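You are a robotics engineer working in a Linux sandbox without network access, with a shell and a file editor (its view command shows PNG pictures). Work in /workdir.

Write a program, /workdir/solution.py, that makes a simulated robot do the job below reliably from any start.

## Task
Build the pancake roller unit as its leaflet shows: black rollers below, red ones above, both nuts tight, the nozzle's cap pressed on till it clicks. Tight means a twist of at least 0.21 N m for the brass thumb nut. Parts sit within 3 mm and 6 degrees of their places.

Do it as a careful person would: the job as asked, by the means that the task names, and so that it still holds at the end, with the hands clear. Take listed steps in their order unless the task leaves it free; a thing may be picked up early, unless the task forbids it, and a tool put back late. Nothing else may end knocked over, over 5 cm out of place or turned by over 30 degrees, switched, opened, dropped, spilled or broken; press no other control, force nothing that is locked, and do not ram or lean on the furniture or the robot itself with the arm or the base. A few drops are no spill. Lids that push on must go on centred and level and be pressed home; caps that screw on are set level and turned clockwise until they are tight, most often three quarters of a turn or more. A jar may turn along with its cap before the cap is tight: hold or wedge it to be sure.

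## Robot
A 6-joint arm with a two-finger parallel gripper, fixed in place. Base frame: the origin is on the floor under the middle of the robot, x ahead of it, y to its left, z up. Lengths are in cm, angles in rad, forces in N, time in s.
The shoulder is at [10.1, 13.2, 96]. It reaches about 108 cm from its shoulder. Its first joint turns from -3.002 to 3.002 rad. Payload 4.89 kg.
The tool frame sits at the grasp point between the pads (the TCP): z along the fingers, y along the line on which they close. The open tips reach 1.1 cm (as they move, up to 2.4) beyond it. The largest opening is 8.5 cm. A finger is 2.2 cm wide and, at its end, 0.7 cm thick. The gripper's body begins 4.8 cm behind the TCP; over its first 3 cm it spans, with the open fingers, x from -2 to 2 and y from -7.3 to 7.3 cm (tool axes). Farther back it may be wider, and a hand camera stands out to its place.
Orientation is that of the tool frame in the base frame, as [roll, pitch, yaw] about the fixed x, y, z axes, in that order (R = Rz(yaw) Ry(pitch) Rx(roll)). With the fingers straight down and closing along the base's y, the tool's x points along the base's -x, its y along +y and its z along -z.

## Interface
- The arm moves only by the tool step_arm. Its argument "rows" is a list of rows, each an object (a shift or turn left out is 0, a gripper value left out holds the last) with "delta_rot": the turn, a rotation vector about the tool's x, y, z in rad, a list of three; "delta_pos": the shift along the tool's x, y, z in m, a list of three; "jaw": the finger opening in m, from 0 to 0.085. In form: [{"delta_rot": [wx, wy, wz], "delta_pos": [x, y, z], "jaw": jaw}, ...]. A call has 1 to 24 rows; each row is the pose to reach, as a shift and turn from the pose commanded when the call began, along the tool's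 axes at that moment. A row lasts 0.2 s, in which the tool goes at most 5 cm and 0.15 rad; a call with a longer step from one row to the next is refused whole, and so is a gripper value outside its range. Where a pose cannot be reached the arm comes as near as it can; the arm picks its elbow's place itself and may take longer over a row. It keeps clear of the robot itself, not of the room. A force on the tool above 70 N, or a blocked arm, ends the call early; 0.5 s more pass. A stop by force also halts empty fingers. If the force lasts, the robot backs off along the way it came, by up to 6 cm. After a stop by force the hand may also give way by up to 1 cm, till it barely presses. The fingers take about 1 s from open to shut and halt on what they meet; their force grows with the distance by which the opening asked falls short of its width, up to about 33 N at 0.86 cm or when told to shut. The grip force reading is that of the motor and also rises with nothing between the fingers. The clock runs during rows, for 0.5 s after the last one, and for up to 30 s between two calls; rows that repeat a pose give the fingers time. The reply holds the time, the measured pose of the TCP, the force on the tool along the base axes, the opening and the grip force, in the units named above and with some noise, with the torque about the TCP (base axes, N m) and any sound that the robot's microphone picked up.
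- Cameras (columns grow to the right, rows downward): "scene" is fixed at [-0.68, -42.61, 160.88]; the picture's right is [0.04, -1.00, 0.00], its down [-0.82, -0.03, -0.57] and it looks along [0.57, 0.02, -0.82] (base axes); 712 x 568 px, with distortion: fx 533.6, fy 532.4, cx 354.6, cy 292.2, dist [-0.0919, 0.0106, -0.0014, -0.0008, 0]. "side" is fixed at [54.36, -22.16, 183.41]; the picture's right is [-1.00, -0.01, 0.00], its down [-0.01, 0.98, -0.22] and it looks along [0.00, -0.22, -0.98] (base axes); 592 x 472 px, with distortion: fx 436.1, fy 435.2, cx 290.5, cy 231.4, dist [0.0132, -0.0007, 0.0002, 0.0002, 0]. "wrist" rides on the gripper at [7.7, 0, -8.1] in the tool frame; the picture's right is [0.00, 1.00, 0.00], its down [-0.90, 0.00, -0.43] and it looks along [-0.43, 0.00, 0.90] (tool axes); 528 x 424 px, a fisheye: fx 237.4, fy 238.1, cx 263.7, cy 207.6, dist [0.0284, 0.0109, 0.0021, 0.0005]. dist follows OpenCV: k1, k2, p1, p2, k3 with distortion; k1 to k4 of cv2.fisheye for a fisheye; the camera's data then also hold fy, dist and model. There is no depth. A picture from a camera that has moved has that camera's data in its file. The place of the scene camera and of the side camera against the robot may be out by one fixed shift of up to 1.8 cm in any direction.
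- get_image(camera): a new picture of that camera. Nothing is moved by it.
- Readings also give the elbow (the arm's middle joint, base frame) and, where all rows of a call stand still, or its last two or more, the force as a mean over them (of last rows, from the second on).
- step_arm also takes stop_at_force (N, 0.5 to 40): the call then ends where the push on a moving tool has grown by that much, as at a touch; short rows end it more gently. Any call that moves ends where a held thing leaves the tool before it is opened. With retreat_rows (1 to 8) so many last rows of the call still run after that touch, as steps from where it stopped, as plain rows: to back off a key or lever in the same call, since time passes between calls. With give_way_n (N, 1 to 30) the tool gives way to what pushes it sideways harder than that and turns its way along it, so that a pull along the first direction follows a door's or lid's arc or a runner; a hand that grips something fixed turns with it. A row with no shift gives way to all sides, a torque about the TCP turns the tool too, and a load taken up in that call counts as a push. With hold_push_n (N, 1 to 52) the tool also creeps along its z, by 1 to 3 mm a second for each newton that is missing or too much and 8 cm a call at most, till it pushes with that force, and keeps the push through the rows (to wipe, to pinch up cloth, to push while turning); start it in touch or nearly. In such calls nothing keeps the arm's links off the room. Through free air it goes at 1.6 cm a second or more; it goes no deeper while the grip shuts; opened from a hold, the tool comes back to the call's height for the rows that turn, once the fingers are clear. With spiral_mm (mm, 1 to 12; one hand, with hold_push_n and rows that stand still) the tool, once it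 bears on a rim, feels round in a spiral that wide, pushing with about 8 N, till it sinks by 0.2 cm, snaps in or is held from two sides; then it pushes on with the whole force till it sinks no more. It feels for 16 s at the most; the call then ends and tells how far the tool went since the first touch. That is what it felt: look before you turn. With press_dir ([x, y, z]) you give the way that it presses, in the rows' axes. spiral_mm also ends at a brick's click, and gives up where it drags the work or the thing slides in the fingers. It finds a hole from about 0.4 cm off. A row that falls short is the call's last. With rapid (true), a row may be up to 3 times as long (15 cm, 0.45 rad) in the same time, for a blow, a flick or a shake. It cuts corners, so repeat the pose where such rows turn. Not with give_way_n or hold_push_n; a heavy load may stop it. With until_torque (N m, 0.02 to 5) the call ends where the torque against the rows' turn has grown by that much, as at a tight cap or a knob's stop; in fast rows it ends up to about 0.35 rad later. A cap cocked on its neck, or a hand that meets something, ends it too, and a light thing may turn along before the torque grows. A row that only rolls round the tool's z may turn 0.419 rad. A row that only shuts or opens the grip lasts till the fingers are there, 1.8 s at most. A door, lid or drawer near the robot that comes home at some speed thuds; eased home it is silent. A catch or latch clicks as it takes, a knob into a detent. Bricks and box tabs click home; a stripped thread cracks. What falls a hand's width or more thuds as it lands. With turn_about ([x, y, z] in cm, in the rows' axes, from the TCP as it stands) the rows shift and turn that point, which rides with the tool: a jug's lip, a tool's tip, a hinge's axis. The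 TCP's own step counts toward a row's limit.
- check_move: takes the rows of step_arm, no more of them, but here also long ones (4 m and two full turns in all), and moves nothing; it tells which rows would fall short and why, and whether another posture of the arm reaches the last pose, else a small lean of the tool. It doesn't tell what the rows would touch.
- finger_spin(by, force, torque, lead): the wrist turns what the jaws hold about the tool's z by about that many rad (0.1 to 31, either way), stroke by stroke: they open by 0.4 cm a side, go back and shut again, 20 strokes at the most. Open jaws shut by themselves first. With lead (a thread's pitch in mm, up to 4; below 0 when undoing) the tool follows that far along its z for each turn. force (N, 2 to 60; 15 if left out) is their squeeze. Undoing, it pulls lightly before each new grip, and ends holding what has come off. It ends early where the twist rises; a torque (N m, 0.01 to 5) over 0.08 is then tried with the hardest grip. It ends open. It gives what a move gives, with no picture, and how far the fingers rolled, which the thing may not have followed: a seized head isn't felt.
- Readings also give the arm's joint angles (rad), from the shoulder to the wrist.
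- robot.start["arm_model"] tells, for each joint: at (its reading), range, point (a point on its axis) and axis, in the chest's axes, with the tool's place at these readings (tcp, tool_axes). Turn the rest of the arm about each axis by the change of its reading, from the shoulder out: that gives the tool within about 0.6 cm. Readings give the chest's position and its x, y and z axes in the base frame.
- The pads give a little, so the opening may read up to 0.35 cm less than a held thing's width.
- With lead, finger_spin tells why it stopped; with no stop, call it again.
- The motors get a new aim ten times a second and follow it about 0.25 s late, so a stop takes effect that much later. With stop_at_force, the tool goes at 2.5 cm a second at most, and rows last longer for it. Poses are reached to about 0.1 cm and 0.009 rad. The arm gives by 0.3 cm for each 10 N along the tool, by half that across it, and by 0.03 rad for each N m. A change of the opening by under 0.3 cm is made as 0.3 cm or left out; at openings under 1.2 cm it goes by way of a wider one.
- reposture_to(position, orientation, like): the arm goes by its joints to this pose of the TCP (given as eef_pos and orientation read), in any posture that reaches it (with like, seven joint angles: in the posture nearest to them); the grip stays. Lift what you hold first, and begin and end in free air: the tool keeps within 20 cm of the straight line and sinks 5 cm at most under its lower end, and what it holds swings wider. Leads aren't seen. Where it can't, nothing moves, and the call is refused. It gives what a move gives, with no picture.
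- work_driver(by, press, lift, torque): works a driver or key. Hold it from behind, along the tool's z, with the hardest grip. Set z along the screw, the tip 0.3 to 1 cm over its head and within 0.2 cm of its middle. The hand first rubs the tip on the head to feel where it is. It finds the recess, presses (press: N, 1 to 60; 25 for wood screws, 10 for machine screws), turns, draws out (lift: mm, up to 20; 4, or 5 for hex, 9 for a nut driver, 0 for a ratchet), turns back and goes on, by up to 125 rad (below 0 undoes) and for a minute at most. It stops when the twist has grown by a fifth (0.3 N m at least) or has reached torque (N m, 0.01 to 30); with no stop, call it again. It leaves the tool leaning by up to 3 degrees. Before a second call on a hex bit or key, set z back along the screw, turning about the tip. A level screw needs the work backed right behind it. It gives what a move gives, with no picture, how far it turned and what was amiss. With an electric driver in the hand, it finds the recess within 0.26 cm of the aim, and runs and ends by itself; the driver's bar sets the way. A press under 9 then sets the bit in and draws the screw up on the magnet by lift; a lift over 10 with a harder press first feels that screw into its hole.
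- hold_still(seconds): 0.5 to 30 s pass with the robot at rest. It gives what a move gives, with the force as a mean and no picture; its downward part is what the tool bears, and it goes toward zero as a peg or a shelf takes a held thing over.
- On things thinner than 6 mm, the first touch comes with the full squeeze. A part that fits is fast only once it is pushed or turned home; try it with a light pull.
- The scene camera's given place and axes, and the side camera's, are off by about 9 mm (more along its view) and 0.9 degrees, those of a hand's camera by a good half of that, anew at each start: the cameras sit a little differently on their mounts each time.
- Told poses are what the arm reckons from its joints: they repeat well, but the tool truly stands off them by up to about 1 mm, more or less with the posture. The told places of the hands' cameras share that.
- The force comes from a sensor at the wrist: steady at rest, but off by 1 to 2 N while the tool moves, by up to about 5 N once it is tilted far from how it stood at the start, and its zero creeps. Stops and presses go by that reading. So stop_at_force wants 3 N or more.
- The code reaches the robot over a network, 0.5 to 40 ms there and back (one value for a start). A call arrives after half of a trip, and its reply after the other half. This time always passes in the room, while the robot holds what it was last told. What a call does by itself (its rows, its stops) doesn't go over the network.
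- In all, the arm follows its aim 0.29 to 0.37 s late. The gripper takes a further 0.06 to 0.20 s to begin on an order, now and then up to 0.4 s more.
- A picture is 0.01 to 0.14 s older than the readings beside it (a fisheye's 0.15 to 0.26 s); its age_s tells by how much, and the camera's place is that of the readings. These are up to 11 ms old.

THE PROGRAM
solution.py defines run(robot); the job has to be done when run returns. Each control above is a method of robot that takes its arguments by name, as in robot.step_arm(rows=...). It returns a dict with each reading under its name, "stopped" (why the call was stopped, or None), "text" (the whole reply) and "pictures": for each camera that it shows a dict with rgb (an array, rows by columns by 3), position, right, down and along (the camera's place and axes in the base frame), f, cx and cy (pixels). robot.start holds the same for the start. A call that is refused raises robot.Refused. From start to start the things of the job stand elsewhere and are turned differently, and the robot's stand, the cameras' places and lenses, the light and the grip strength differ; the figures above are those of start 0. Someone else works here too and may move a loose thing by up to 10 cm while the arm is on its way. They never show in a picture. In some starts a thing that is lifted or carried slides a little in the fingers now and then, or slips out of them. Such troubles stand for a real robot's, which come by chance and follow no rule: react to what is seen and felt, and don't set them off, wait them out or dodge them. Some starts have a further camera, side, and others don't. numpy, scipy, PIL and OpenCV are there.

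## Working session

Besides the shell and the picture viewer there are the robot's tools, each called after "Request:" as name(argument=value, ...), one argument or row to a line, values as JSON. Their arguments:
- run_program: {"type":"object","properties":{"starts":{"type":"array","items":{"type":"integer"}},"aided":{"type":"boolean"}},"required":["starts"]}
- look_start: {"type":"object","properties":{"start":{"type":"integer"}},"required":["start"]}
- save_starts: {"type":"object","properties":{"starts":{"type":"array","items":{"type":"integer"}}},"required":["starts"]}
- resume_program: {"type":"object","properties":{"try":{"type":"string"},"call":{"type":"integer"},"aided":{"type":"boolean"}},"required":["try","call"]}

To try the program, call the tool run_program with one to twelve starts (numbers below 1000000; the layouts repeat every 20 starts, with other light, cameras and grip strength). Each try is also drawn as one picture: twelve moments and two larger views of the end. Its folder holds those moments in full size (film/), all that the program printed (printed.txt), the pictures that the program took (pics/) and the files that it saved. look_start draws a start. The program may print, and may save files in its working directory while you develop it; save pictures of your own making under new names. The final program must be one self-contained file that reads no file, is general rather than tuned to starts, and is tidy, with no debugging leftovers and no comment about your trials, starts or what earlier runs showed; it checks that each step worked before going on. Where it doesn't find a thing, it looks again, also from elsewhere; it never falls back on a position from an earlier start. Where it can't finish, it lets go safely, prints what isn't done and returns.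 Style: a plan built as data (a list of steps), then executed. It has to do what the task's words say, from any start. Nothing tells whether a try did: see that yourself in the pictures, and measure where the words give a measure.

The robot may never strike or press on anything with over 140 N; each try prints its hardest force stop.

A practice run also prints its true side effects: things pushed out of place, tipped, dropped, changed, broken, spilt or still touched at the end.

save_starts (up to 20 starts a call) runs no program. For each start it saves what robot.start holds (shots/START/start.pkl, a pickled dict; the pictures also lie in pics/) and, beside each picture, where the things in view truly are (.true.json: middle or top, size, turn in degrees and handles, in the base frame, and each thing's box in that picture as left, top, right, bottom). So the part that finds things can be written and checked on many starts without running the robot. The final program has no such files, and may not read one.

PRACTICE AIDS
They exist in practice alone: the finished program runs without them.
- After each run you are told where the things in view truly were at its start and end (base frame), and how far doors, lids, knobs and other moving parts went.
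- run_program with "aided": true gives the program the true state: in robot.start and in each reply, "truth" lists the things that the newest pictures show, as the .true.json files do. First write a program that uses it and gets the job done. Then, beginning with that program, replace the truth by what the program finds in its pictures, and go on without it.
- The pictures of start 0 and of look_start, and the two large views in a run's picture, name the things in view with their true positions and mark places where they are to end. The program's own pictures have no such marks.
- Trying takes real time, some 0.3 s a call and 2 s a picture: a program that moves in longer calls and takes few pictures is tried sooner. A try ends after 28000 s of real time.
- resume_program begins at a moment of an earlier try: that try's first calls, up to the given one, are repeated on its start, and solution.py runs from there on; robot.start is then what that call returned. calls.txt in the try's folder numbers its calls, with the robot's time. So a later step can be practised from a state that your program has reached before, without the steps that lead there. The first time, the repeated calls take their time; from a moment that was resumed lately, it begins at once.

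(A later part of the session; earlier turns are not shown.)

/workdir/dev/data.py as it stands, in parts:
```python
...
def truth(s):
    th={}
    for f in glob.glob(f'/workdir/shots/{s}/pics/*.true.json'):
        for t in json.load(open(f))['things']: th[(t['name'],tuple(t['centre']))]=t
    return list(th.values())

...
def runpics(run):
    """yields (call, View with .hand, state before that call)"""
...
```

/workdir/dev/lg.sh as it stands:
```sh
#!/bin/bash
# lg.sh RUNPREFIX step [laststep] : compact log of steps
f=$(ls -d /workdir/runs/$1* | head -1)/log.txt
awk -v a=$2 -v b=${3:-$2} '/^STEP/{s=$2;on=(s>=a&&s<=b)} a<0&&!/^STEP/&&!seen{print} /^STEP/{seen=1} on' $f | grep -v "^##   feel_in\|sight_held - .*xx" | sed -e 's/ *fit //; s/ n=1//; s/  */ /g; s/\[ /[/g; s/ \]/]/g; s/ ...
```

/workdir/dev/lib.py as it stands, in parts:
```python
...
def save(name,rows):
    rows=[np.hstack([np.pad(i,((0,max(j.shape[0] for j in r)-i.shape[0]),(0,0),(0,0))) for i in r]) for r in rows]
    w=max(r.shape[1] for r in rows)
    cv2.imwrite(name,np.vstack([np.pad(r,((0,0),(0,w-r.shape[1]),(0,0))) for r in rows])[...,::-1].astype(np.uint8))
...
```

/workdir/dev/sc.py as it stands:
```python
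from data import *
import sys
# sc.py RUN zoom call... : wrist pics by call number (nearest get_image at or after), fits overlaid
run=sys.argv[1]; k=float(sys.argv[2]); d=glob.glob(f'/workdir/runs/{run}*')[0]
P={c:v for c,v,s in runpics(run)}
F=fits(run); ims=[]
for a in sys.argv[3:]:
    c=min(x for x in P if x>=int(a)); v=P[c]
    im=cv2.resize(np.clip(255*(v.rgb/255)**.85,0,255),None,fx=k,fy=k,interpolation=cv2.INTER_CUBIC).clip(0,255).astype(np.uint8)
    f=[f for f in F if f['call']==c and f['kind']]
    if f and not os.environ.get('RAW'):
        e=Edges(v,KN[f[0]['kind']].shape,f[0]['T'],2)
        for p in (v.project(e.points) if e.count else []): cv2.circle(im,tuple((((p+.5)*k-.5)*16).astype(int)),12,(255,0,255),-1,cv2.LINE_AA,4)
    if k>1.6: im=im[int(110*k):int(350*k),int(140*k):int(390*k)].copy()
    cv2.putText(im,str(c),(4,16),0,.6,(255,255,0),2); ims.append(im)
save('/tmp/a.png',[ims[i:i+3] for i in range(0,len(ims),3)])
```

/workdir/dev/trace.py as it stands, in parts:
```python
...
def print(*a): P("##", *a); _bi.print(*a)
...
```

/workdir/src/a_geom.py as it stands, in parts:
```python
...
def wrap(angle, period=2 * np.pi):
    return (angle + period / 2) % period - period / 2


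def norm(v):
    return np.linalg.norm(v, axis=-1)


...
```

```bash
cd /workdir && cat runs/017_start6/printed.txt | head -40; dev/lg.sh 017_start6 7 11
```

```text
  feel_in t=399 #179 F=[-0.2, 0.1, 0.0] stopped in row 2: it sank and bears again, or is held from two sides; the commanded pose is now the measured one
  feel_in t=487 #222 F=[-1.6, -0.6, -1.0] stopped in row 2: it sank and bears again, or is held from two sides; the commanded pose is now the measured one
  feel_in t=500 #227 F=[-0.6, 0.3, -0.5] stopped in row 2: it sank and bears again, or is held from two sides; the commanded pose is now the measured one
  feel_in t=512 #232 F=[-2.9, 0.3, -0.4] stopped in row 2: it sank and bears again, or is held from two sides; the commanded pose is now the measured one
  feel_in t=525 #237 F=[-1.6, 1.2, 0.3] stopped in row 2: it sank and bears again, or is held from two sides; the commanded pose is now the measured one
keeper bar: it does not go in
  set_down t=540 #244 [ 73.8  -16.64  73.95]
  feel_in t=566 #255 F=[0.7, -0.7, 0.1] stopped in row 2: it sank and bears again, or is held from two sides; the commanded pose is now the measured one
  feel_in t=579 #260 F=[-2.1, 1.1, 0.3] stopped in row 2: it sank and bears again, or is held from two sides; the commanded pose is now the measured one
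  feel_in t=590 #265 F=[0.3, -1.1, 0.0] stopped in row 2: it sank and bears again, or is held from two sides; the commanded pose is now the measured one
  feel_in t=602 #270 F=[-0.7, 0.1, 0.7] stopped in row 2: it sank and bears again, or is held from two sides; the commanded pose is now the measured one
keeper bar: it does not go in
keeper bar: there is no free place to put it down
keeper bar: there is no free place to put it down
keeper bar: there is no free place to put it down
keeper bar: there is no free place to put it down
Stopped: it could not be put in. Not done: keeper bar, bridge, thumb nut, thumb nut, nozzle, cap
The hand is not clear: there is no free place to put it down
STEP 7 red roller #154 t=348 cpu=77
 plan_hold t=348 #154 red roller [85.75 -35.83] pitch=0.00 off=0.0 open=4.8 on=True
take red roller sup=0.75 d=[0.04 -0.01 0] r=[0 0 -0.2]
 lower t=358 #159 left=-0.02 F=[-0.5, 0.0, 0.4] 
 set_jaw t=360 #160 open=3.57 g=23.6
held red roller sup=0.66 d=[-0.01 0.01 0] r=[0 -0.2 0]
held - sup=0.65 d=[-0.04 0.01 -0.03] r=[0 0 0]
frame sup=0.80 d=[-0.03 0.02 0] r=[0 0 0]
 lower t=368 #164 left=0.11 F=[-1.8, 0.2, 2.2] 
 set_jaw t=371 #165 open=4.49 g=0.0
frame sup=0.81 d=[0.02 0 0] r=[0 0 0]
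inspect red roller sup=0.69 d=[-0.06 -0.07 0] r=[0 0.2 -0.1]
STEP 8 red roller #167 t=373 cpu=78
 plan_hold t=373 #167 red roller [93.92 -26.52] pitch=0.00 off=1.0 open=4.8 on=True
take red roller sup=0.74 d=[0.06 0.02 0] r=[0 0 0.3]
 lower t=381 #172 left=-0.03 F=[-0.4, 0.0, 0.4] 
 set_jaw t=384 #173 open=3.57 g=24.4
held red roller sup=0.64 d=[0.04 -0.01 0] r=[0 0.1 0]
held - sup=0.50 d=[-0.11 0 -0.15] r=[0 1.1 0]
frame sup=0.82 d=[0.01 0.02 0] r=[0 0 0]
 lower t=393 #178 left=0.67 F=[0.1, 0.0, -0.9] stop=True
 ! 179 step_arm  2: it sank and bears again, or is held from two sidesNone [63.89, -43.5, 85.03] 3.54 
 set_jaw t=401 #180 open=4.49 g=0.0
frame sup=0.80 d=[0.02 0 0] r=[0 0 0]
inspect red roller sup=0.38 d=[0.02 -0.1 0.01] r=[0 -0.6 0.3]
STEP 9 wiper #182 t=402 cpu=78
 plan_hold t=402 #182 wiper [34.5 -60.77] pitch=-0.00 off=0.0 open=2.6 on=True
take wiper sup=0.85 d=[-0.08 0 0] r=[0 0 0.1]
 lower t=412 #187 left=-0.00 F=[-0.4, -0.1, -0.3] 
 set_jaw t=415 #188 open=1.19 g=23.0
held wiper sup=0.84 d=[-0.06 -0.01 0] r=[0 0.4 0]
held - sup=0.78 d=[-0.14 -0.02 -0.12] r=[0 1.6 -0.1]
frame sup=0.73 d=[0.01 0 0] r=[0 0 0]
 lower t=424 #193 left=-0.01 F=[-0.5, -0.2, -0.2] 
 set_jaw t=426 #194 open=1.6 g=0.0
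frame sup=0.82 d=[-0.03 -0.02 0] r=[0 0 0]
inspect wiper sup=0.95 d=[-0.1 -0.01 0] r=[0 0.5 -0.3]
STEP 10 keeper bar #196 t=428 cpu=80
 plan_hold t=428 #196 keeper bar [53.62 -61.83] pitch=0.00 off=0.0 open=3.2 on=True
take keeper bar sup=0.92 d=[0.01 0 0] r=[0 0 -0.1]
 lower t=437 #201 left=0.04 F=[-0.6, -0.4, 0.3] 
 set_jaw t=439 #202 open=1.8 g=29.4
held keeper bar sup=0.84 d=[0.02 0.02 0] r=[0 0 0.1]
held - sup=0.81 d=[0.03 0.02 -0.02] r=[0 0.1 0.1]
frame sup=0.74 d=[-0.01 -0.01 -0.01] r=[0 0 0]
 lower t=453 #207 left=0.14 F=[-0.2, 0.3, 2.5] 
 set_jaw t=455 #208 open=2.55 g=0.1
frame sup=0.68 d=[-0.01 -0.01 0] r=[0 0 0]
inspect keeper bar sup=0.84 d=[0.02 0.09 -0.01] r=[0 0.1 0.1]
STEP 11 keeper bar #210 t=456 cpu=80
 plan_hold t=456 #210 keeper bar [69.17 -78.75] pitch=-0.45 off=1.0 open=3.2 on=True
take keeper bar sup=0.95 d=[-0.06 -0.04 0] r=[0 0 0]
 lower t=466 #215 left=0.06 F=[0.1, -0.6, 0.9] 
 set_jaw t=469 #216 open=1.8 g=25.6
held keeper bar sup=0.71 d=[0.03 0 -0.01] r=[0 -0.3 0]
held - sup=0.76 d=[0.12 0 -0.01] r=[0 -0.2 0]
frame sup=0.63 d=[0.05 -0.04 0] r=[0 0 0.1]
 lower t=481 #221 left=0.54 F=[-1.2, 0.2, -0.2] stop=True
 ! 222 step_arm  2: it sank and bears again, or is held from two sidesNone [71.73, -45.6, 87.09] 1.8 
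held keeper bar sup=0.75 d=[0.03 0.01 0] r=[0.1 -1.3 0.3]
held - sup=0.77 d=[0.11 0.01 0] r=[0.1 -1.3 0.3]
frame sup=0.68 d=[-0.02 0.03 0] r=[0 0 -0.1]
 lower t=493 #226 left=0.51 F=[-1.0, -0.1, 0.1] stop=True
 ! 227 step_arm  2: it sank and bears again, or is held from two sidesNone [71.48, -45.69, 87.05] 1.8 
held keeper bar sup=0.54 d=[0 -0.02 0] r=[-0.1 -0.8 -0.2]
held - sup=0.66 d=[0.07 0 0.19] r=[0 -2.1 0.2]
frame sup=0.69 d=[-0.02 -0.01 0] r=[0 0 0]
 lower t=506 #231 left=0.49 F=[-0.2, 0.5, -1.5] stop=True
 ! 232 step_arm  2: it sank and bears again, or is held from two sidesNone [71.69, -45.75, 87.0] 1.8 
held keeper bar sup=0.33 d=[-0.05 -0.02 0.03] r=[-0.1 -0.5 -0.5]
held - sup=0.79 d=[0.15 0.01 0.05] r=[-0.3 -2.1 -1.1]
frame sup=0.70 d=[0.02 0 0] r=[0 0 0]
 lower t=518 #236 left=0.53 F=[-0.9, 0.3, 0.0] stop=True
 ! 237 step_arm  2: it sank and bears again, or is held from two sidesNone [71.42, -45.79, 86.96] 1.8 
## keeper bar: it does not go in
held keeper bar sup=0.45 d=[-0.04 0.01 0.03] r=[0.1 -0.8 0.1]
held - sup=0.56 d=[0.24 0.03 0.11] r=[0.1 -0.9 0.1]
 lower t=536 #242 left=0.57 F=[-1.6, -0.6, -0.3] stop=True
 set_jaw t=538 #243 open=2.55 g=0.1
 set_jaw t=540 #244 open=3.16 g=0.1
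## set_down t=540 #244 [73.8 -16.64 73.95]
 plan_hold t=540 #244 keeper bar [73.8 -16.64] pitch=0.00 off=0.0 open=3.2 on=True
take keeper bar sup=0.51 d=[0.11 0.05 0] r=[0 0 0.8]
 lower t=549 #249 left=-0.07 F=[0.0, -0.3, 0.5] 
 set_jaw t=551 #250 open=1.8 g=26.0
held keeper bar sup=0.78 d=[-0.04 0 0] r=[0 0.2 -0.1]
held - sup=0.78 d=[-0.04 0 0.02] r=[0 0.1 -0.1]
frame sup=0.81 d=[-0.06 -0.01 0] r=[0 0 0.3]
 lower t=561 #254 left=0.48 F=[0.1, -0.4, 0.6] stop=True
 ! 255 step_arm  2: it sank and bears again, or is held from two sidesNone [72.15, -44.9, 86.72] 1.8 
held keeper bar sup=0.73 d=[0.03 0 0] r=[0 -1.4 0.1]
held - sup=0.73 d=[0.02 0 0.01] r=[0 -1.5 0.1]
frame sup=0.81 d=[0 0.04 0] r=[0 0 0.1]
 lower t=572 #259 left=0.49 F=[-0.4, 0.1, -0.8] stop=True
 ! 260 step_arm  2: it sank and bears again, or is held from two sidesNone [72.34, -45.05, 86.69] 1.8 
held keeper bar sup=0.70 d=[-0.05 -0.01 0] r=[0 -1.5 -0.1]
held - sup=0.73 d=[0 -0.01 0.06] r=[0 -1.7 -0.1]
frame sup=0.75 d=[-0.03 -0.03 0] r=[0 0 0]
 lower t=585 #264 left=0.45 F=[-0.6, -0.4, 0.4] stop=True
 ! 265 step_arm  2: it sank and bears again, or is held from two sidesNone [72.09, -44.99, 86.68] 1.8 
held keeper bar sup=0.51 d=[-0.02 0.01 0] r=[0 -0.3 0.4]
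held - sup=0.73 d=[0.08 0.02 0.06] r=[0 -1.8 0.5]
frame sup=0.78 d=[0 0.02 0] r=[0 0 0]
 lower t=596 #269 left=0.48 F=[-0.4, 0.0, 0.3] stop=True
 ! 270 step_arm  2: it sank and bears again, or is held from two sidesNone [72.26, -45.1, 86.66] 1.8 
## keeper bar: it does not go in
## keeper bar: there is no free place to put it down
## keeper bar: there is no free place to put it down
## keeper bar: there is no free place to put it down
## keeper bar: there is no free place to put it down
## Stopped: it could not be put in. Not done: keeper bar, bridge, thumb nut, thumb nut, nozzle, cap
## The hand is not clear: there is no free place to put it down
```

```bash
cd /workdir && dev/lg.sh 017_start6 1 6; cd dev && RAW=1 python3 sc.py 017_start6 1.5 152 177 181 195 209 230
```

```text
STEP 1 black roller #58 t=158 cpu=70
 plan_hold t=158 #58 black roller [97.97 -21.92] pitch=-0.15 off=0.3 open=4.8 on=True
take black roller sup=0.64 d=[-0.01 -0.08 0] r=[0 0 0]
 lower t=168 #63 left=-0.04 F=[0.3, -0.1, 0.1] 
 set_jaw t=170 #64 open=3.57 g=30.7
held black roller sup=0.58 d=[0.05 -0.01 -0.01] r=[0 -0.9 0.1]
held - sup=0.58 d=[0.11 -0.02 -0.08] r=[0 0.1 0.1]
frame sup=0.81 d=[0.02 0 -0.01] r=[0 0 0]
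 lower t=183 #70 left=0.12 F=[0.2, -0.8, 3.0] 
 set_jaw t=185 #71 open=4.49 g=0.0
frame sup=0.82 d=[0.02 -0.01 0] r=[0 0 0]
inspect black roller sup=0.78 d=[0.12 0.03 -0.01] r=[0 0.3 0.1]
STEP 2 black roller #73 t=186 cpu=71
 find black roller [(0, 2.49, [89.8, -31.2])]
 plan_hold t=200 #82 black roller [89.8 -31.16] pitch=0.00 off=0.0 open=4.8 on=True
take black roller sup=0.68 d=[-0.09 -0.02 0] r=[0 0 -0.1]
 lower t=209 #86 left=-0.04 F=[-0.1, 0.0, 0.8] 
 set_jaw t=211 #87 open=3.57 g=24.7
held black roller sup=0.53 d=[-0.02 -0.01 0] r=[0 -0.4 0]
held - sup=0.70 d=[-0.15 -0.01 -0.11] r=[0 -0.6 0]
frame sup=0.72 d=[-0.01 0.03 0] r=[0 0 -0.1]
 lower t=224 #93 left=0.07 F=[-0.3, 0.5, 0.8] 
 set_jaw t=226 #94 open=4.49 g=0.1
frame sup=0.78 d=[0.01 -0.02 -0.01] r=[0 0 0]
inspect black roller sup=0.54 d=[-0.07 0.07 0] r=[0 -0.5 0]
STEP 3 spacer #96 t=227 cpu=73
 plan_hold t=227 #96 spacer [45.37 -42.65] pitch=0.15 off=-0.4 open=3.1 on=True
take spacer sup=0.85 d=[0 0.01 0] r=[0 0 0.2]
 lower t=236 #101 left=-0.03 F=[-0.4, 0.0, 0.1] 
 set_jaw t=239 #102 open=1.73 g=25.8
held spacer sup=0.80 d=[0 0 0] r=[-0.1 -0.1 -0.1]
held - sup=0.78 d=[-0.02 0 -0.05] r=[-0.1 -0.4 -0.1]
frame sup=0.80 d=[-0.04 0 0] r=[0 0 0]
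 lower t=252 #107 left=0.04 F=[-0.3, 0.2, 1.7] 
 set_jaw t=254 #108 open=2.52 g=0.1
frame sup=0.79 d=[0.02 0 0] r=[0 0 0.1]
inspect spacer sup=0.91 d=[0.05 -0.05 0] r=[-0.7 0.1 -0.2]
STEP 4 spacer #110 t=255 cpu=74
 plan_hold t=255 #110 spacer [37.14 -50.62] pitch=0.15 off=-0.4 open=3.1 on=True
take spacer sup=0.85 d=[-0.05 0.03 0] r=[0 0 -0.3]
 lower t=265 #115 left=-0.03 F=[0.2, -0.2, 0.2] 
 set_jaw t=268 #116 open=1.73 g=23.9
held spacer sup=0.81 d=[0.02 0.03 0] r=[-0.1 -0.2 0]
held - sup=0.83 d=[0.02 0.02 -0.04] r=[-0.1 -0.7 0]
frame sup=0.78 d=[-0.01 0.01 -0.01] r=[0 0 -0.1]
 lower t=279 #121 left=0.03 F=[-0.3, 0.3, 3.2] 
 set_jaw t=282 #122 open=2.52 g=0.0
frame sup=0.76 d=[0.04 -0.02 0] r=[0 0 0]
inspect spacer sup=0.87 d=[0.05 0 0] r=[-0.3 0.1 0.1]
STEP 5 spacer #124 t=283 cpu=75
 plan_hold t=283 #124 spacer [53.76 -46.64] pitch=0.15 off=-0.4 open=3.1 on=True
take spacer sup=0.79 d=[-0.03 -0.03 0] r=[0 0 0.2]
 lower t=296 #130 left=-0.05 F=[0.4, 0.3, 0.5] 
 set_jaw t=298 #131 open=1.73 g=24.4
held spacer sup=0.81 d=[0.02 0.01 0] r=[0 0.1 0.1]
held - sup=0.81 d=[-0.01 0.01 -0.08] r=[0 -0.1 0.1]
frame sup=0.67 d=[-0.07 0.03 0] r=[0 0 -0.2]
 lower t=312 #136 left=0.07 F=[-0.1, 0.1, 3.9] 
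 set_jaw t=314 #137 open=2.52 g=0.2
frame sup=0.71 d=[-0.02 -0.03 0] r=[0 0 0]
inspect spacer sup=0.75 d=[0.07 0.06 0] r=[-0.1 0.2 0]
STEP 6 spacer #139 t=315 cpu=76
 plan_hold t=315 #139 spacer [45.91 -74.25] pitch=0.15 off=-0.4 open=3.1 on=True
take spacer sup=0.91 d=[0 -0.02 0] r=[0 0 -1.]
 lower t=328 #145 left=0.00 F=[-0.7, 0.2, -0.1] 
 set_jaw t=331 #146 open=1.67 g=24.2
held spacer sup=0.85 d=[0 -0.02 0] r=[0 -0.3 0]
held - sup=0.83 d=[0.01 -0.02 -0.03] r=[0 -1. 0]
frame sup=0.72 d=[0.06 0 0.01] r=[0 0 0.2]
 lower t=345 #151 left=0.07 F=[-0.2, -0.4, 2.7] 
 set_jaw t=347 #152 open=2.52 g=0.1
frame sup=0.67 d=[0 0 0] r=[0 0 0]
inspect spacer sup=0.88 d=[0.05 0.02 0] r=[-0.2 0.1 -0.4]
```

View /tmp/a.png

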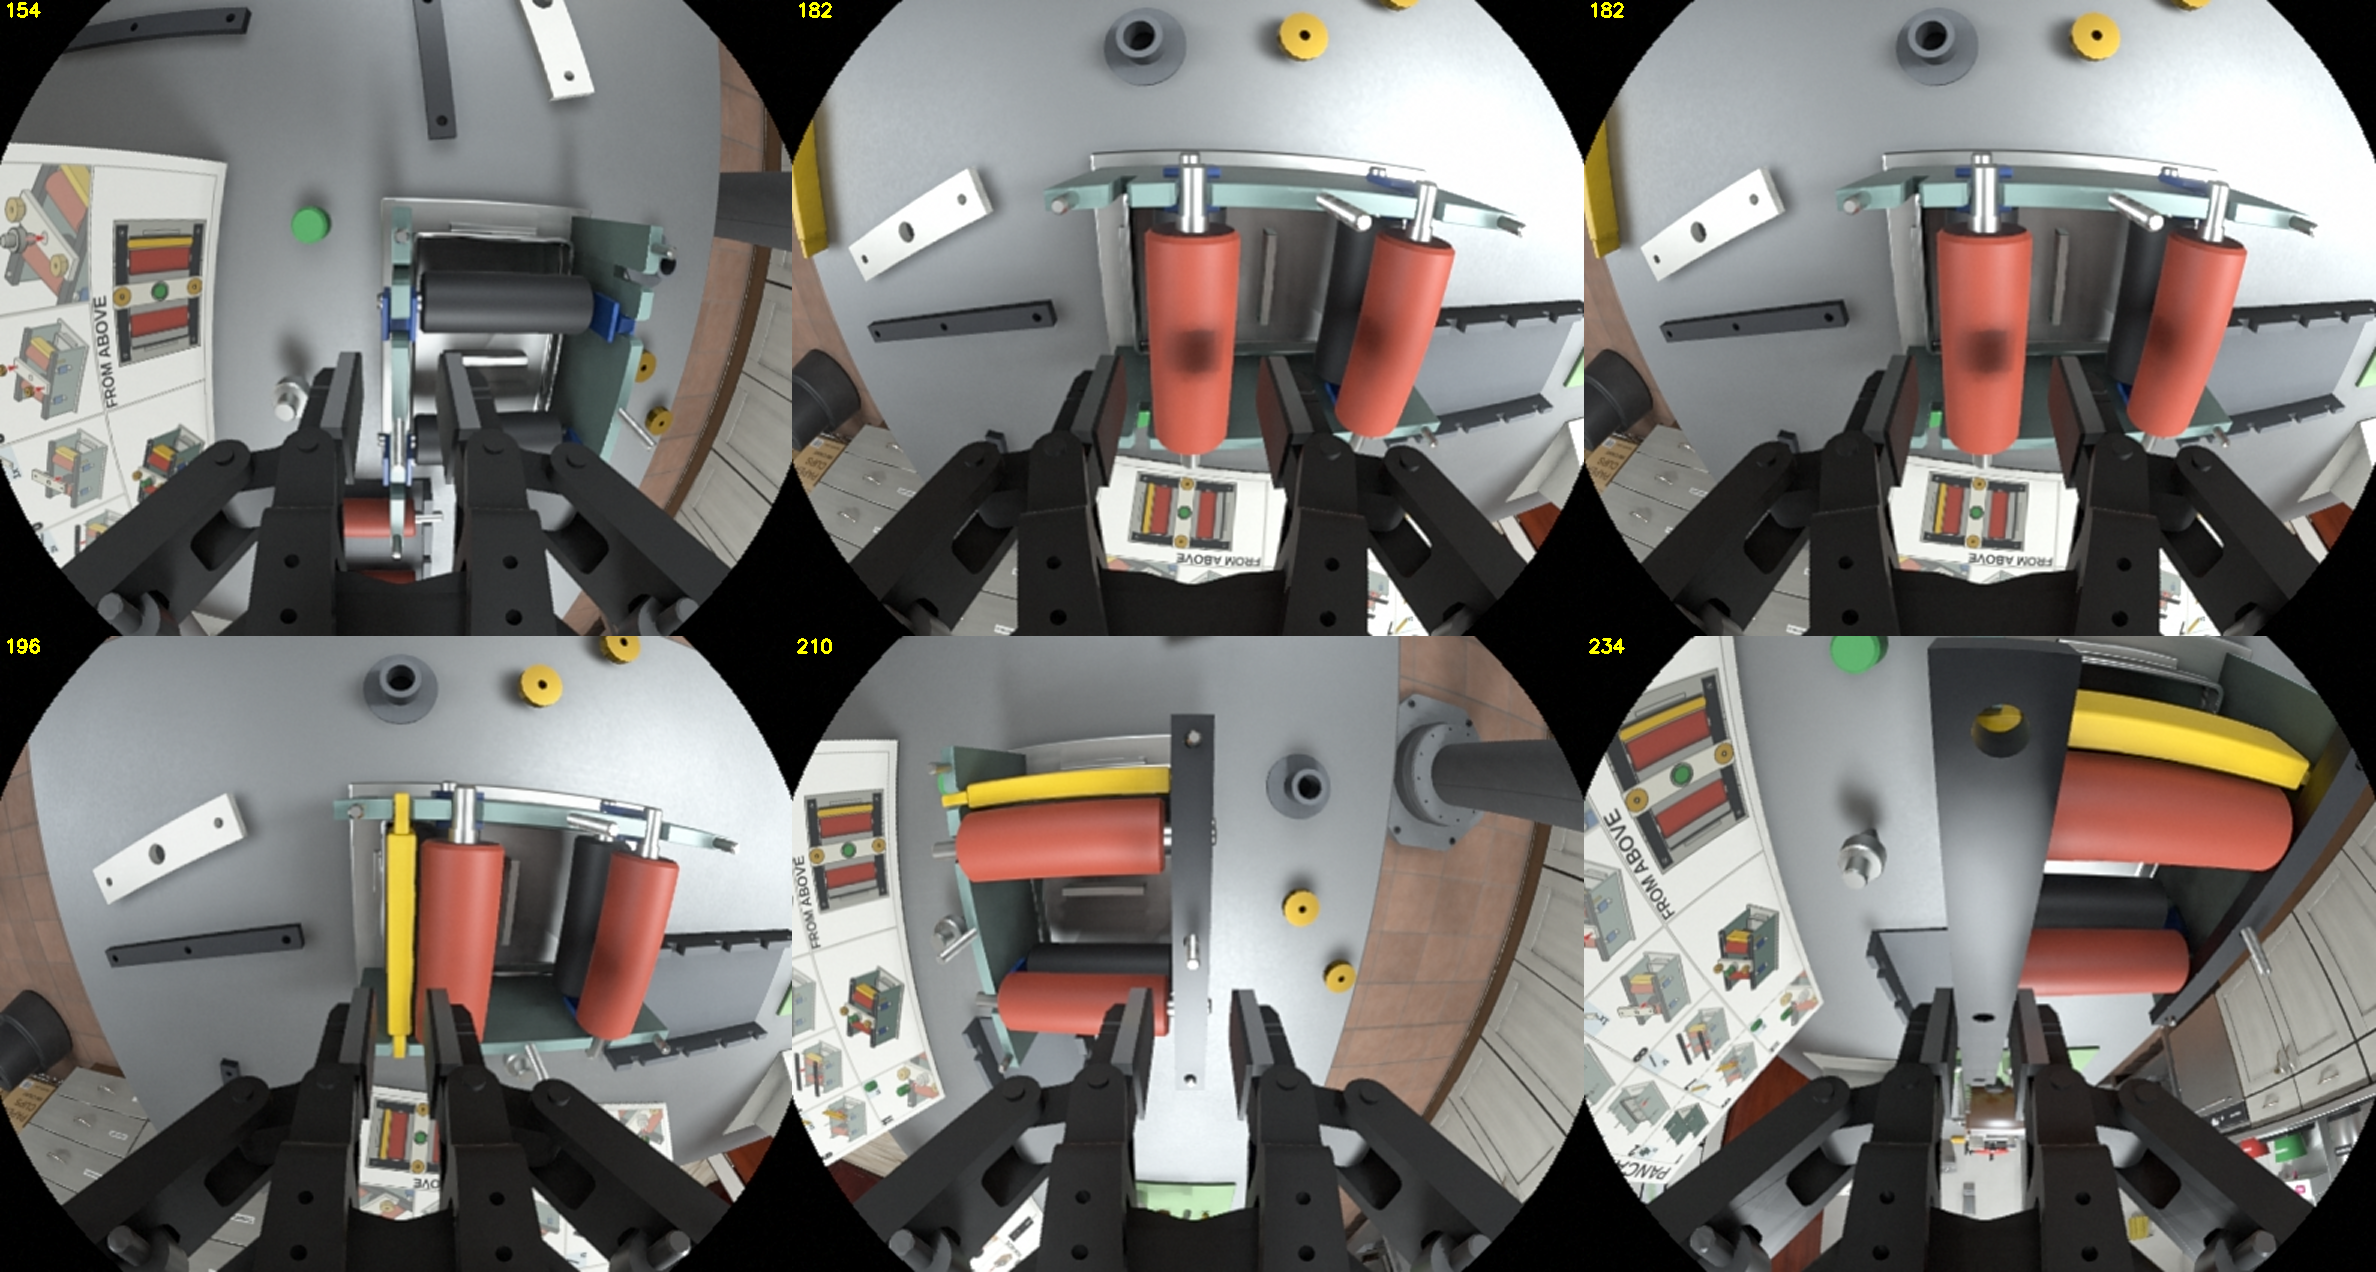

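```bash
cd /workdir/dev && cat > z1.py <<'E'
from data import *
P={c:v for c,v,s in runpics('017_start6')}
print(sorted(P))
def crop(c,x0,y0,x1,y1,k):
    im=P[c].rgb[y0:y1,x0:x1]; return cv2.resize(np.clip(255*(im/255)**.85,0,255),None,fx=k,fy=k,interpolation=cv2.INTER_CUBIC).clip(0,255)
save('/tmp/a.png',[[crop(182,220,90,320,180,6),crop(182,220,260,320,330,6)],[crop(210,80,100,160,180,7),crop(175,200,20,330,160,4)]])
E
python3 z1.py
```

```text
[2, 4, 6, 8, 10, 12, 14, 16, 18, 20, 22, 24, 26, 28, 30, 32, 34, 36, 38, 45, 51, 58, 61, 67, 73, 76, 78, 80, 82, 84, 90, 96, 99, 105, 110, 113, 119, 124, 128, 134, 139, 143, 149, 154, 157, 162, 167, 170, 176, 182, 185, 191, 196, 199, 205, 210, 213, 219, 224, 229, 234, 240, 247, 252, 257, 262, 267]Traceback (most recent call last):
  File "/workdir/dev/z1.py", line 6, in <module>
    save('/tmp/a.png',[[crop(182,220,90,320,180,6),crop(182,220,260,320,330,6)],[crop(210,80,100,160,180,7),crop(175,200,20,330,160,4)]])
                                                                                                            ~~~~^^^^^^^^^^^^^^^^^^^^^^
  File "/workdir/dev/z1.py", line 5, in crop
    im=P[c].rgb[y0:y1,x0:x1]; return cv2.resize(np.clip(255*(im/255)**.85,0,255),None,fx=k,fy=k,interpolation=cv2.INTER_CUBIC).clip(0,255)
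       ~^^^
KeyError: 175
```

View /tmp/a.png

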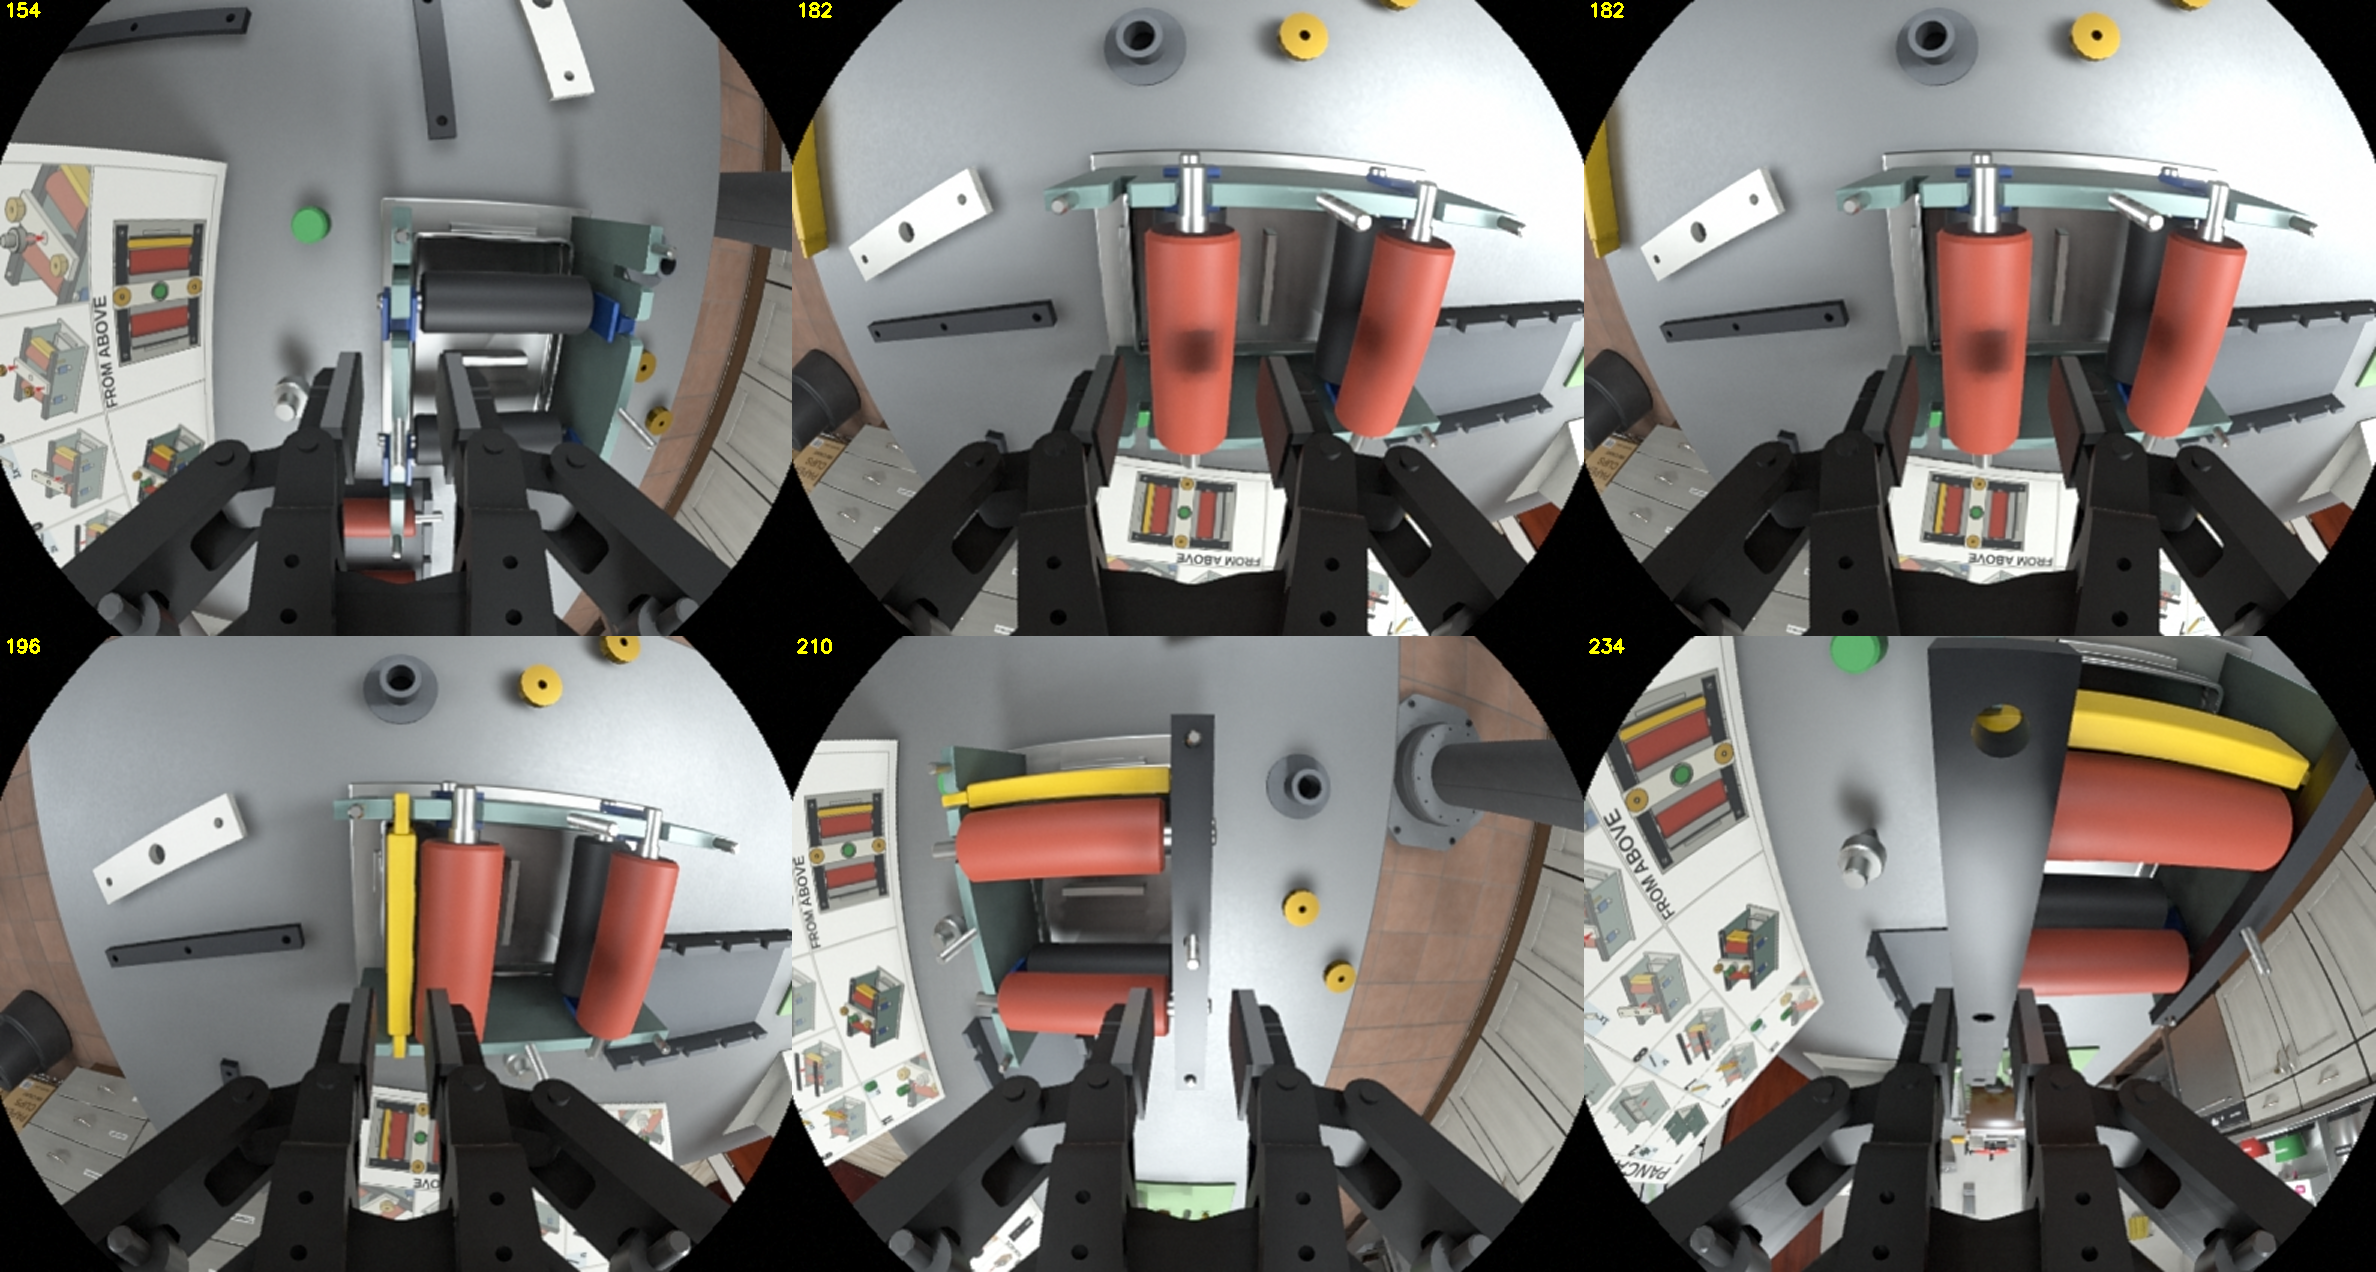

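```bash
cd /workdir/dev && sed -i 's/crop(175/crop(176/' z1.py && sed -i '/print(sorted/d' z1.py && python3 z1.py
```

```text
(no output)
```

View /tmp/a.png

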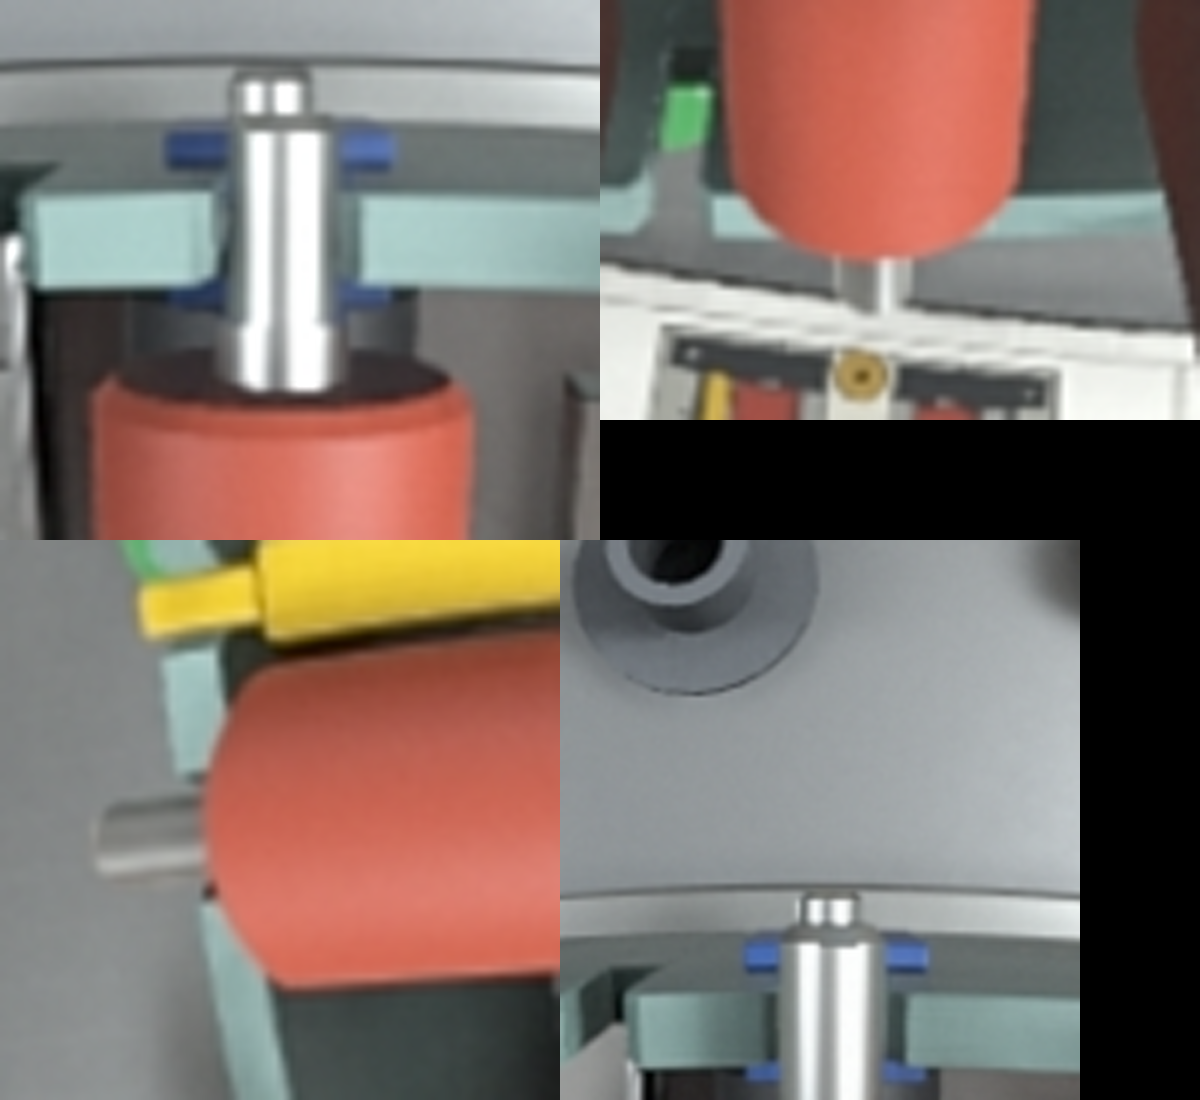

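```bash
cd /workdir && for s in 2 3 9 15 19; do echo "== $s"; grep -n "^STEP\|^## [a-zA-Z]\|left the tool" runs/017_start$s/log.txt | awk '/STEP/{last=$0;next}{if(last){print last;last=""};print}' | cut -c1-150; done
```

```text
== 2
56:STEP 2 black roller #80 t=218 cpu=72
59:## black roller: it was not where it had been seen
120:STEP 7 red roller #162 t=378 cpu=79
123:## red roller: it was not where it had been seen
136:STEP 8 red roller #187 t=420 cpu=81
139:## red roller: it was not where it had been seen
== 3
168:STEP 12 bridge #212 t=456 cpu=80
172:   ! 218 step_arm stopped in row 4: the held thing left the tool; the commanded pose is now the measured one None [61.84, -80.7, 77.6] 2.48 
175:## bridge: the fingers did not close on it
178:## bridge: it was not where it had been seen
== 9
132:STEP 9 wiper #171 t=368 cpu=78
137:   ! 178 step_arm stopped in row 5: the held thing left the tool; the commanded pose is now the measured one None [43.66, -53.19, 88.6] 0.39 
138:## wiper: it slipped out of the fingers
143:## wiper: it was not found
146:## wiper: it was not found
149:## wiper: it was not found
152:## wiper: it was not found
155:## wiper: it was not found
156:## Stopped: it could not be put in. Not done: wiper, keeper bar, keeper bar, bridge, thumb nut, thumb nut, nozzle, cap
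== 15
24:STEP 0 crumb pan #41 t=87 cpu=70
53:## crumb pan: it does not go in
62:## crumb pan: it was not where it had been seen
92:## crumb pan: it does not go in
122:STEP 2 black roller #151 t=365 cpu=76
126:## black roller: it was not where it had been seen
245:STEP 11 keeper bar #314 t=677 cpu=94
250:   ! 320 step_arm stopped in row 4: the held thing left the tool; the commanded pose is now the measured one None [47.98, -71.61, 86.05] 0.91 
251:## keeper bar: it slipped out of the fingers
276:STEP 13 thumb nut #355 t=752 cpu=97
279:## thumb nut: it was not where it had been seen
320:STEP 15 nozzle #412 t=1171 cpu=111
323:## nozzle: it was not where it had been seen
326:## Stopped: the arm was stopped: out of reach. Not done: nozzle, cap
== 19
24:STEP 0 crumb pan #42 t=87 cpu=72
29:   ! 49 step_arm stopped in row 5: the held thing left the tool; the commanded pose is now the measured one None [80.64, -13.32, 86.24] 0.0 
30:## crumb pan: it slipped out of the fingers
67:STEP 3 spacer #101 t=229 cpu=76
72:   ! 109 step_arm stopped in row 4: the held thing left the tool; the commanded pose is now the measured one None [59.98, -33.29, 85.72] 0.84 
73:## spacer: it slipped out of the fingers
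86:STEP 4 spacer #131 t=286 cpu=81
89:## spacer: it was not where it had been seen
102:STEP 5 spacer #155 t=335 cpu=87
105:## spacer: it was not where it had been seen
109:## spacer: it was not where it had been seen
```

```bash
cd /workdir/dev && cat > lay.py <<'E'
from data import *
for s in range(20):
    T=truth(s); fr=[t for t in T if 'frame' in t['name']][0]
    c=np.array(fr['centre'][:2]); b=np.degrees(np.arctan2(c[1],c[0]-6))
    print(s,c.round(0),'dist',round(norm(c-[6,0])),'yaw rel',round(wrap(fr['yaw']-b,360)), {k:v for k,v in fr.items() if k not in('name','centre','yaw','box','size')} if s==0 else '')
E
python3 lay.py
```

```text
0 [ 65. -45.] dist 74 yaw rel -98 {'tilt': 0, 'foot_top_z': [74.0, 87.2]}
1 [ 54. -41.] dist 63 yaw rel -93 
2 [ 68. -41.] dist 75 yaw rel -101 
3 [ 67. -44.] dist 75 yaw rel -7 
4 [ 69. -40.] dist 74 yaw rel -104 
5 [ 68. -41.] dist 74 yaw rel -102 
6 [ 68. -41.] dist 74 yaw rel -101 
7 [ 60. -40.] dist 67 yaw rel -104 
8 [ 71. -47.] dist 80 yaw rel 67 
9 [ 71. -44.] dist 78 yaw rel 83 
10 [ 68. -55.] dist 83 yaw rel -176 
11 [ 63. -43.] dist 71 yaw rel -104 
12 [ 68. -41.] dist 75 yaw rel -101 
13 [ 59. -48.] dist 72 yaw rel -94 
14 [ 57. -51.] dist 72 yaw rel -83 
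15 [ 61. -45.] dist 71 yaw rel 88 
16 [ 65. -31.] dist 67 yaw rel -111 
17 [ 62. -45.] dist 72 yaw rel -99 
18 [ 58. -35.] dist 63 yaw rel 4 
19 [ 73. -46.] dist 81 yaw rel 86 
```

```bash
cd /workdir && dev/lg.sh 017_start2 2 2 | head -12; dev/lg.sh 017_start2 7 8 | grep -v "^frame\|set_jaw"; dev/lg.sh 017_start3 12 12 | head -14;  dev/lg.sh 017_start19 3 5 | grep "take\|find\|##\|plan\|STEP"; dev/lg.sh 017_start15 2 2 | head -8;  dev/lg.sh 017_start15 13 13 | head -8
```

```text
STEP 2 black roller #80 t=218 cpu=72
 plan_hold t=218 #80 black roller [95.39 -18.78] pitch=0.00 off=1.0 open=4.8 on=True
take black roller sup=0.21 d=[-0.08 -0.07 0] r=[0 0 0]
## black roller: it was not where it had been seen
 find black roller [(0, 2.67, [95.6, -18.3])]
 plan_hold t=236 #92 black roller [95.6 -18.27] pitch=0.00 off=1.0 open=4.8 on=True
take black roller sup=0.63 d=[0.1 -0.05 0] r=[0 0 0.1]
 lower t=244 #96 left=0.05 F=[0.2, 0.2, 0.4] 
 set_jaw t=247 #97 open=3.51 g=39.9
held black roller sup=0.54 d=[0.02 -0.03 0] r=[0 -0.1 0]
held - sup=0.53 d=[-0.07 -0.02 -0.09] r=[0 0.7 0.1]
frame sup=0.81 d=[-0.04 0.01 0] r=[0 0 -0.1]
STEP 7 red roller #162 t=378 cpu=79
 plan_hold t=378 #162 red roller [87.29 -35.44] pitch=-0.00 off=0.0 open=4.8 on=True
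take red roller sup=0.36 d=[-0.04 -0.04 0] r=[0 0 0.1]
## red roller: it was not where it had been seen
 find red roller [(0, 3.27, [87.6, -35.0])]
 plan_hold t=398 #175 red roller [87.56 -34.97] pitch=-0.00 off=0.0 open=4.8 on=True
take red roller sup=0.72 d=[0.03 -0.04 0] r=[0 0 0.3]
 lower t=407 #179 left=0.07 F=[0.5, 0.2, 0.5] 
held red roller sup=0.54 d=[-0.04 -0.02 0] r=[0 0.1 -0.1]
held - sup=0.43 d=[-0.14 0 -0.09] r=[0 1.5 0]
 lower t=417 #184 left=0.06 F=[0.2, 0.4, -1.4] 
inspect red roller sup=0.71 d=[0.02 -0.06 0.01] r=[0 -0.6 0]
STEP 8 red roller #187 t=420 cpu=81
 plan_hold t=420 #187 red roller [92.7 -24.32] pitch=0.00 off=0.0 open=4.8 on=True
take red roller sup=0.16 d=[-0.01 -0.03 0] r=[0 0 0.5]
## red roller: it was not where it had been seen
 find red roller [(0, 3.16, [92.9, -23.9])]
 plan_hold t=438 #199 red roller [92.91 -23.86] pitch=-0.00 off=0.0 open=4.8 on=True
take red roller sup=0.66 d=[0.04 -0.06 0] r=[0 0 0]
 lower t=447 #203 left=0.06 F=[0.5, 0.4, 0.7] 
held red roller sup=0.69 d=[0.02 -0.03 0] r=[0 0.1 0]
held - sup=0.58 d=[-0.1 0 -0.15] r=[0 1.3 0.1]
 lower t=459 #209 left=0.14 F=[0.0, 0.4, 0.6] 
inspect red roller sup=0.59 d=[-0.06 0.05 0.01] r=[0 0.5 0.1]
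STEP 12 bridge #212 t=456 cpu=80
 plan_hold t=456 #212 bridge [62.82 -80.91] pitch=-0.45 off=1.0 open=7.7 on=False
take bridge sup=0.85 d=[0.03 0.09 0] r=[0 0 0.1]
 lower t=465 #217 left=-0.01 F=[-0.4, -0.2, -0.4] 
 ! 218 step_arm  4: the held thing left the toolNone [61.84, -80.7, 77.6] 2.48 
 set_jaw t=468 #218 open=2.48 g=0.1
 set_jaw t=471 #219 open=7.72 g=0.1
## bridge: the fingers did not close on it
 plan_hold t=471 #219 bridge [62.81 -80.82] pitch=-0.45 off=1.0 open=7.7 on=False
take bridge sup=0.13 d=[-0.11 0.03 0] r=[0 0 -0.8]
## bridge: it was not where it had been seen
 find bridge [(0, 3.3, [62.7, -80.7])]
 plan_hold t=489 #231 bridge [62.66 -80.71] pitch=-0.45 off=1.0 open=5.8 on=False
take bridge sup=0.95 d=[0.05 0.05 0] r=[0 0 -0.2]
STEP 3 spacer #101 t=229 cpu=76
 plan_hold t=229 #101 spacer [59.94 -33.27] pitch=0.00 off=0.0 open=3.1 on=True
take spacer sup=0.84 d=[-0.01 -0.02 0] r=[0 0 1.1]
## spacer: it slipped out of the fingers
 find spacer [(0, 3.09, [49.4, -47.1])]
 plan_hold t=258 #118 spacer [44.31 -50.94] pitch=-0.15 off=0.4 open=3.1 on=True
take spacer sup=0.91 d=[-0.03 -0.04 0] r=[0 0 0.3]
STEP 4 spacer #131 t=286 cpu=81
 plan_hold t=286 #131 spacer [49.36 -47.09] pitch=-0.30 off=0.7 open=3.1 on=True
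take spacer sup=0.00 d=[-0.16 -0.05 0] r=[0 0 1.8]
## spacer: it was not where it had been seen
 find spacer [(0, 3.33, [49.4, -47.1])]
 plan_hold t=307 #143 spacer [49.35 -47.1] pitch=-0.30 off=0.7 open=3.1 on=True
take spacer sup=0.79 d=[-0.2 -0.13 0] r=[0 0 4.5]
STEP 5 spacer #155 t=335 cpu=87
 plan_hold t=335 #155 spacer [49.36 -47.12] pitch=-0.30 off=0.7 open=3.1 on=True
take spacer sup=0.00 d=[0 0 0] r=[0 0 0]
## spacer: it was not where it had been seen
 find spacer [(0, 3.15, [50.4, -51.3])]
 plan_hold t=355 #167 spacer [50.41 -51.33] pitch=0.00 off=0.0 open=3.1 on=True
take spacer sup=0.00 d=[-0.01 -0.08 0] r=[0 0 0.6]
## spacer: it was not where it had been seen
 find spacer [(0, 2.44, [59.8, -33.4])]
 plan_hold t=379 #178 spacer [59.78 -33.43] pitch=0.15 off=-0.4 open=3.1 on=True
take spacer sup=0.86 d=[0.28 0 0] r=[0 0 3.4]
STEP 2 black roller #151 t=365 cpu=76
 find black roller [(0, 2.22, [78.5, -29.1])]
 plan_hold t=378 #160 black roller [78.48 -29.07] pitch=0.00 off=0.0 open=4.8 on=True
take black roller sup=0.34 d=[-0.09 0.26 0] r=[0 0 -1.8]
## black roller: it was not where it had been seen
 find black roller [(0, 2.71, [78.2, -29.3])]
 plan_hold t=398 #171 black roller [78.17 -29.31] pitch=0.00 off=0.0 open=4.8 on=True
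take black roller sup=0.65 d=[-0.03 -0.03 0] r=[0 0 -0.1]
STEP 13 thumb nut #355 t=752 cpu=97
 plan_hold t=752 #355 thumb nut [48.76 -23.32] pitch=0.00 off=0.0 open=4.2 on=True
take thumb nut sup=0.36 d=[-0.15 -0.37 0] r=[0 0 0]
## thumb nut: it was not where it had been seen
 find thumb nut [(0, 3.5, [48.2, -23.3])]
 plan_hold t=773 #366 thumb nut [48.17 -23.31] pitch=0.00 off=0.0 open=4.2 on=True
take thumb nut sup=0.75 d=[0.06 -0.01 0] r=[0 0 0]
 lower t=784 #370 left=0.04 F=[-0.3, 0.8, 0.5] 
```

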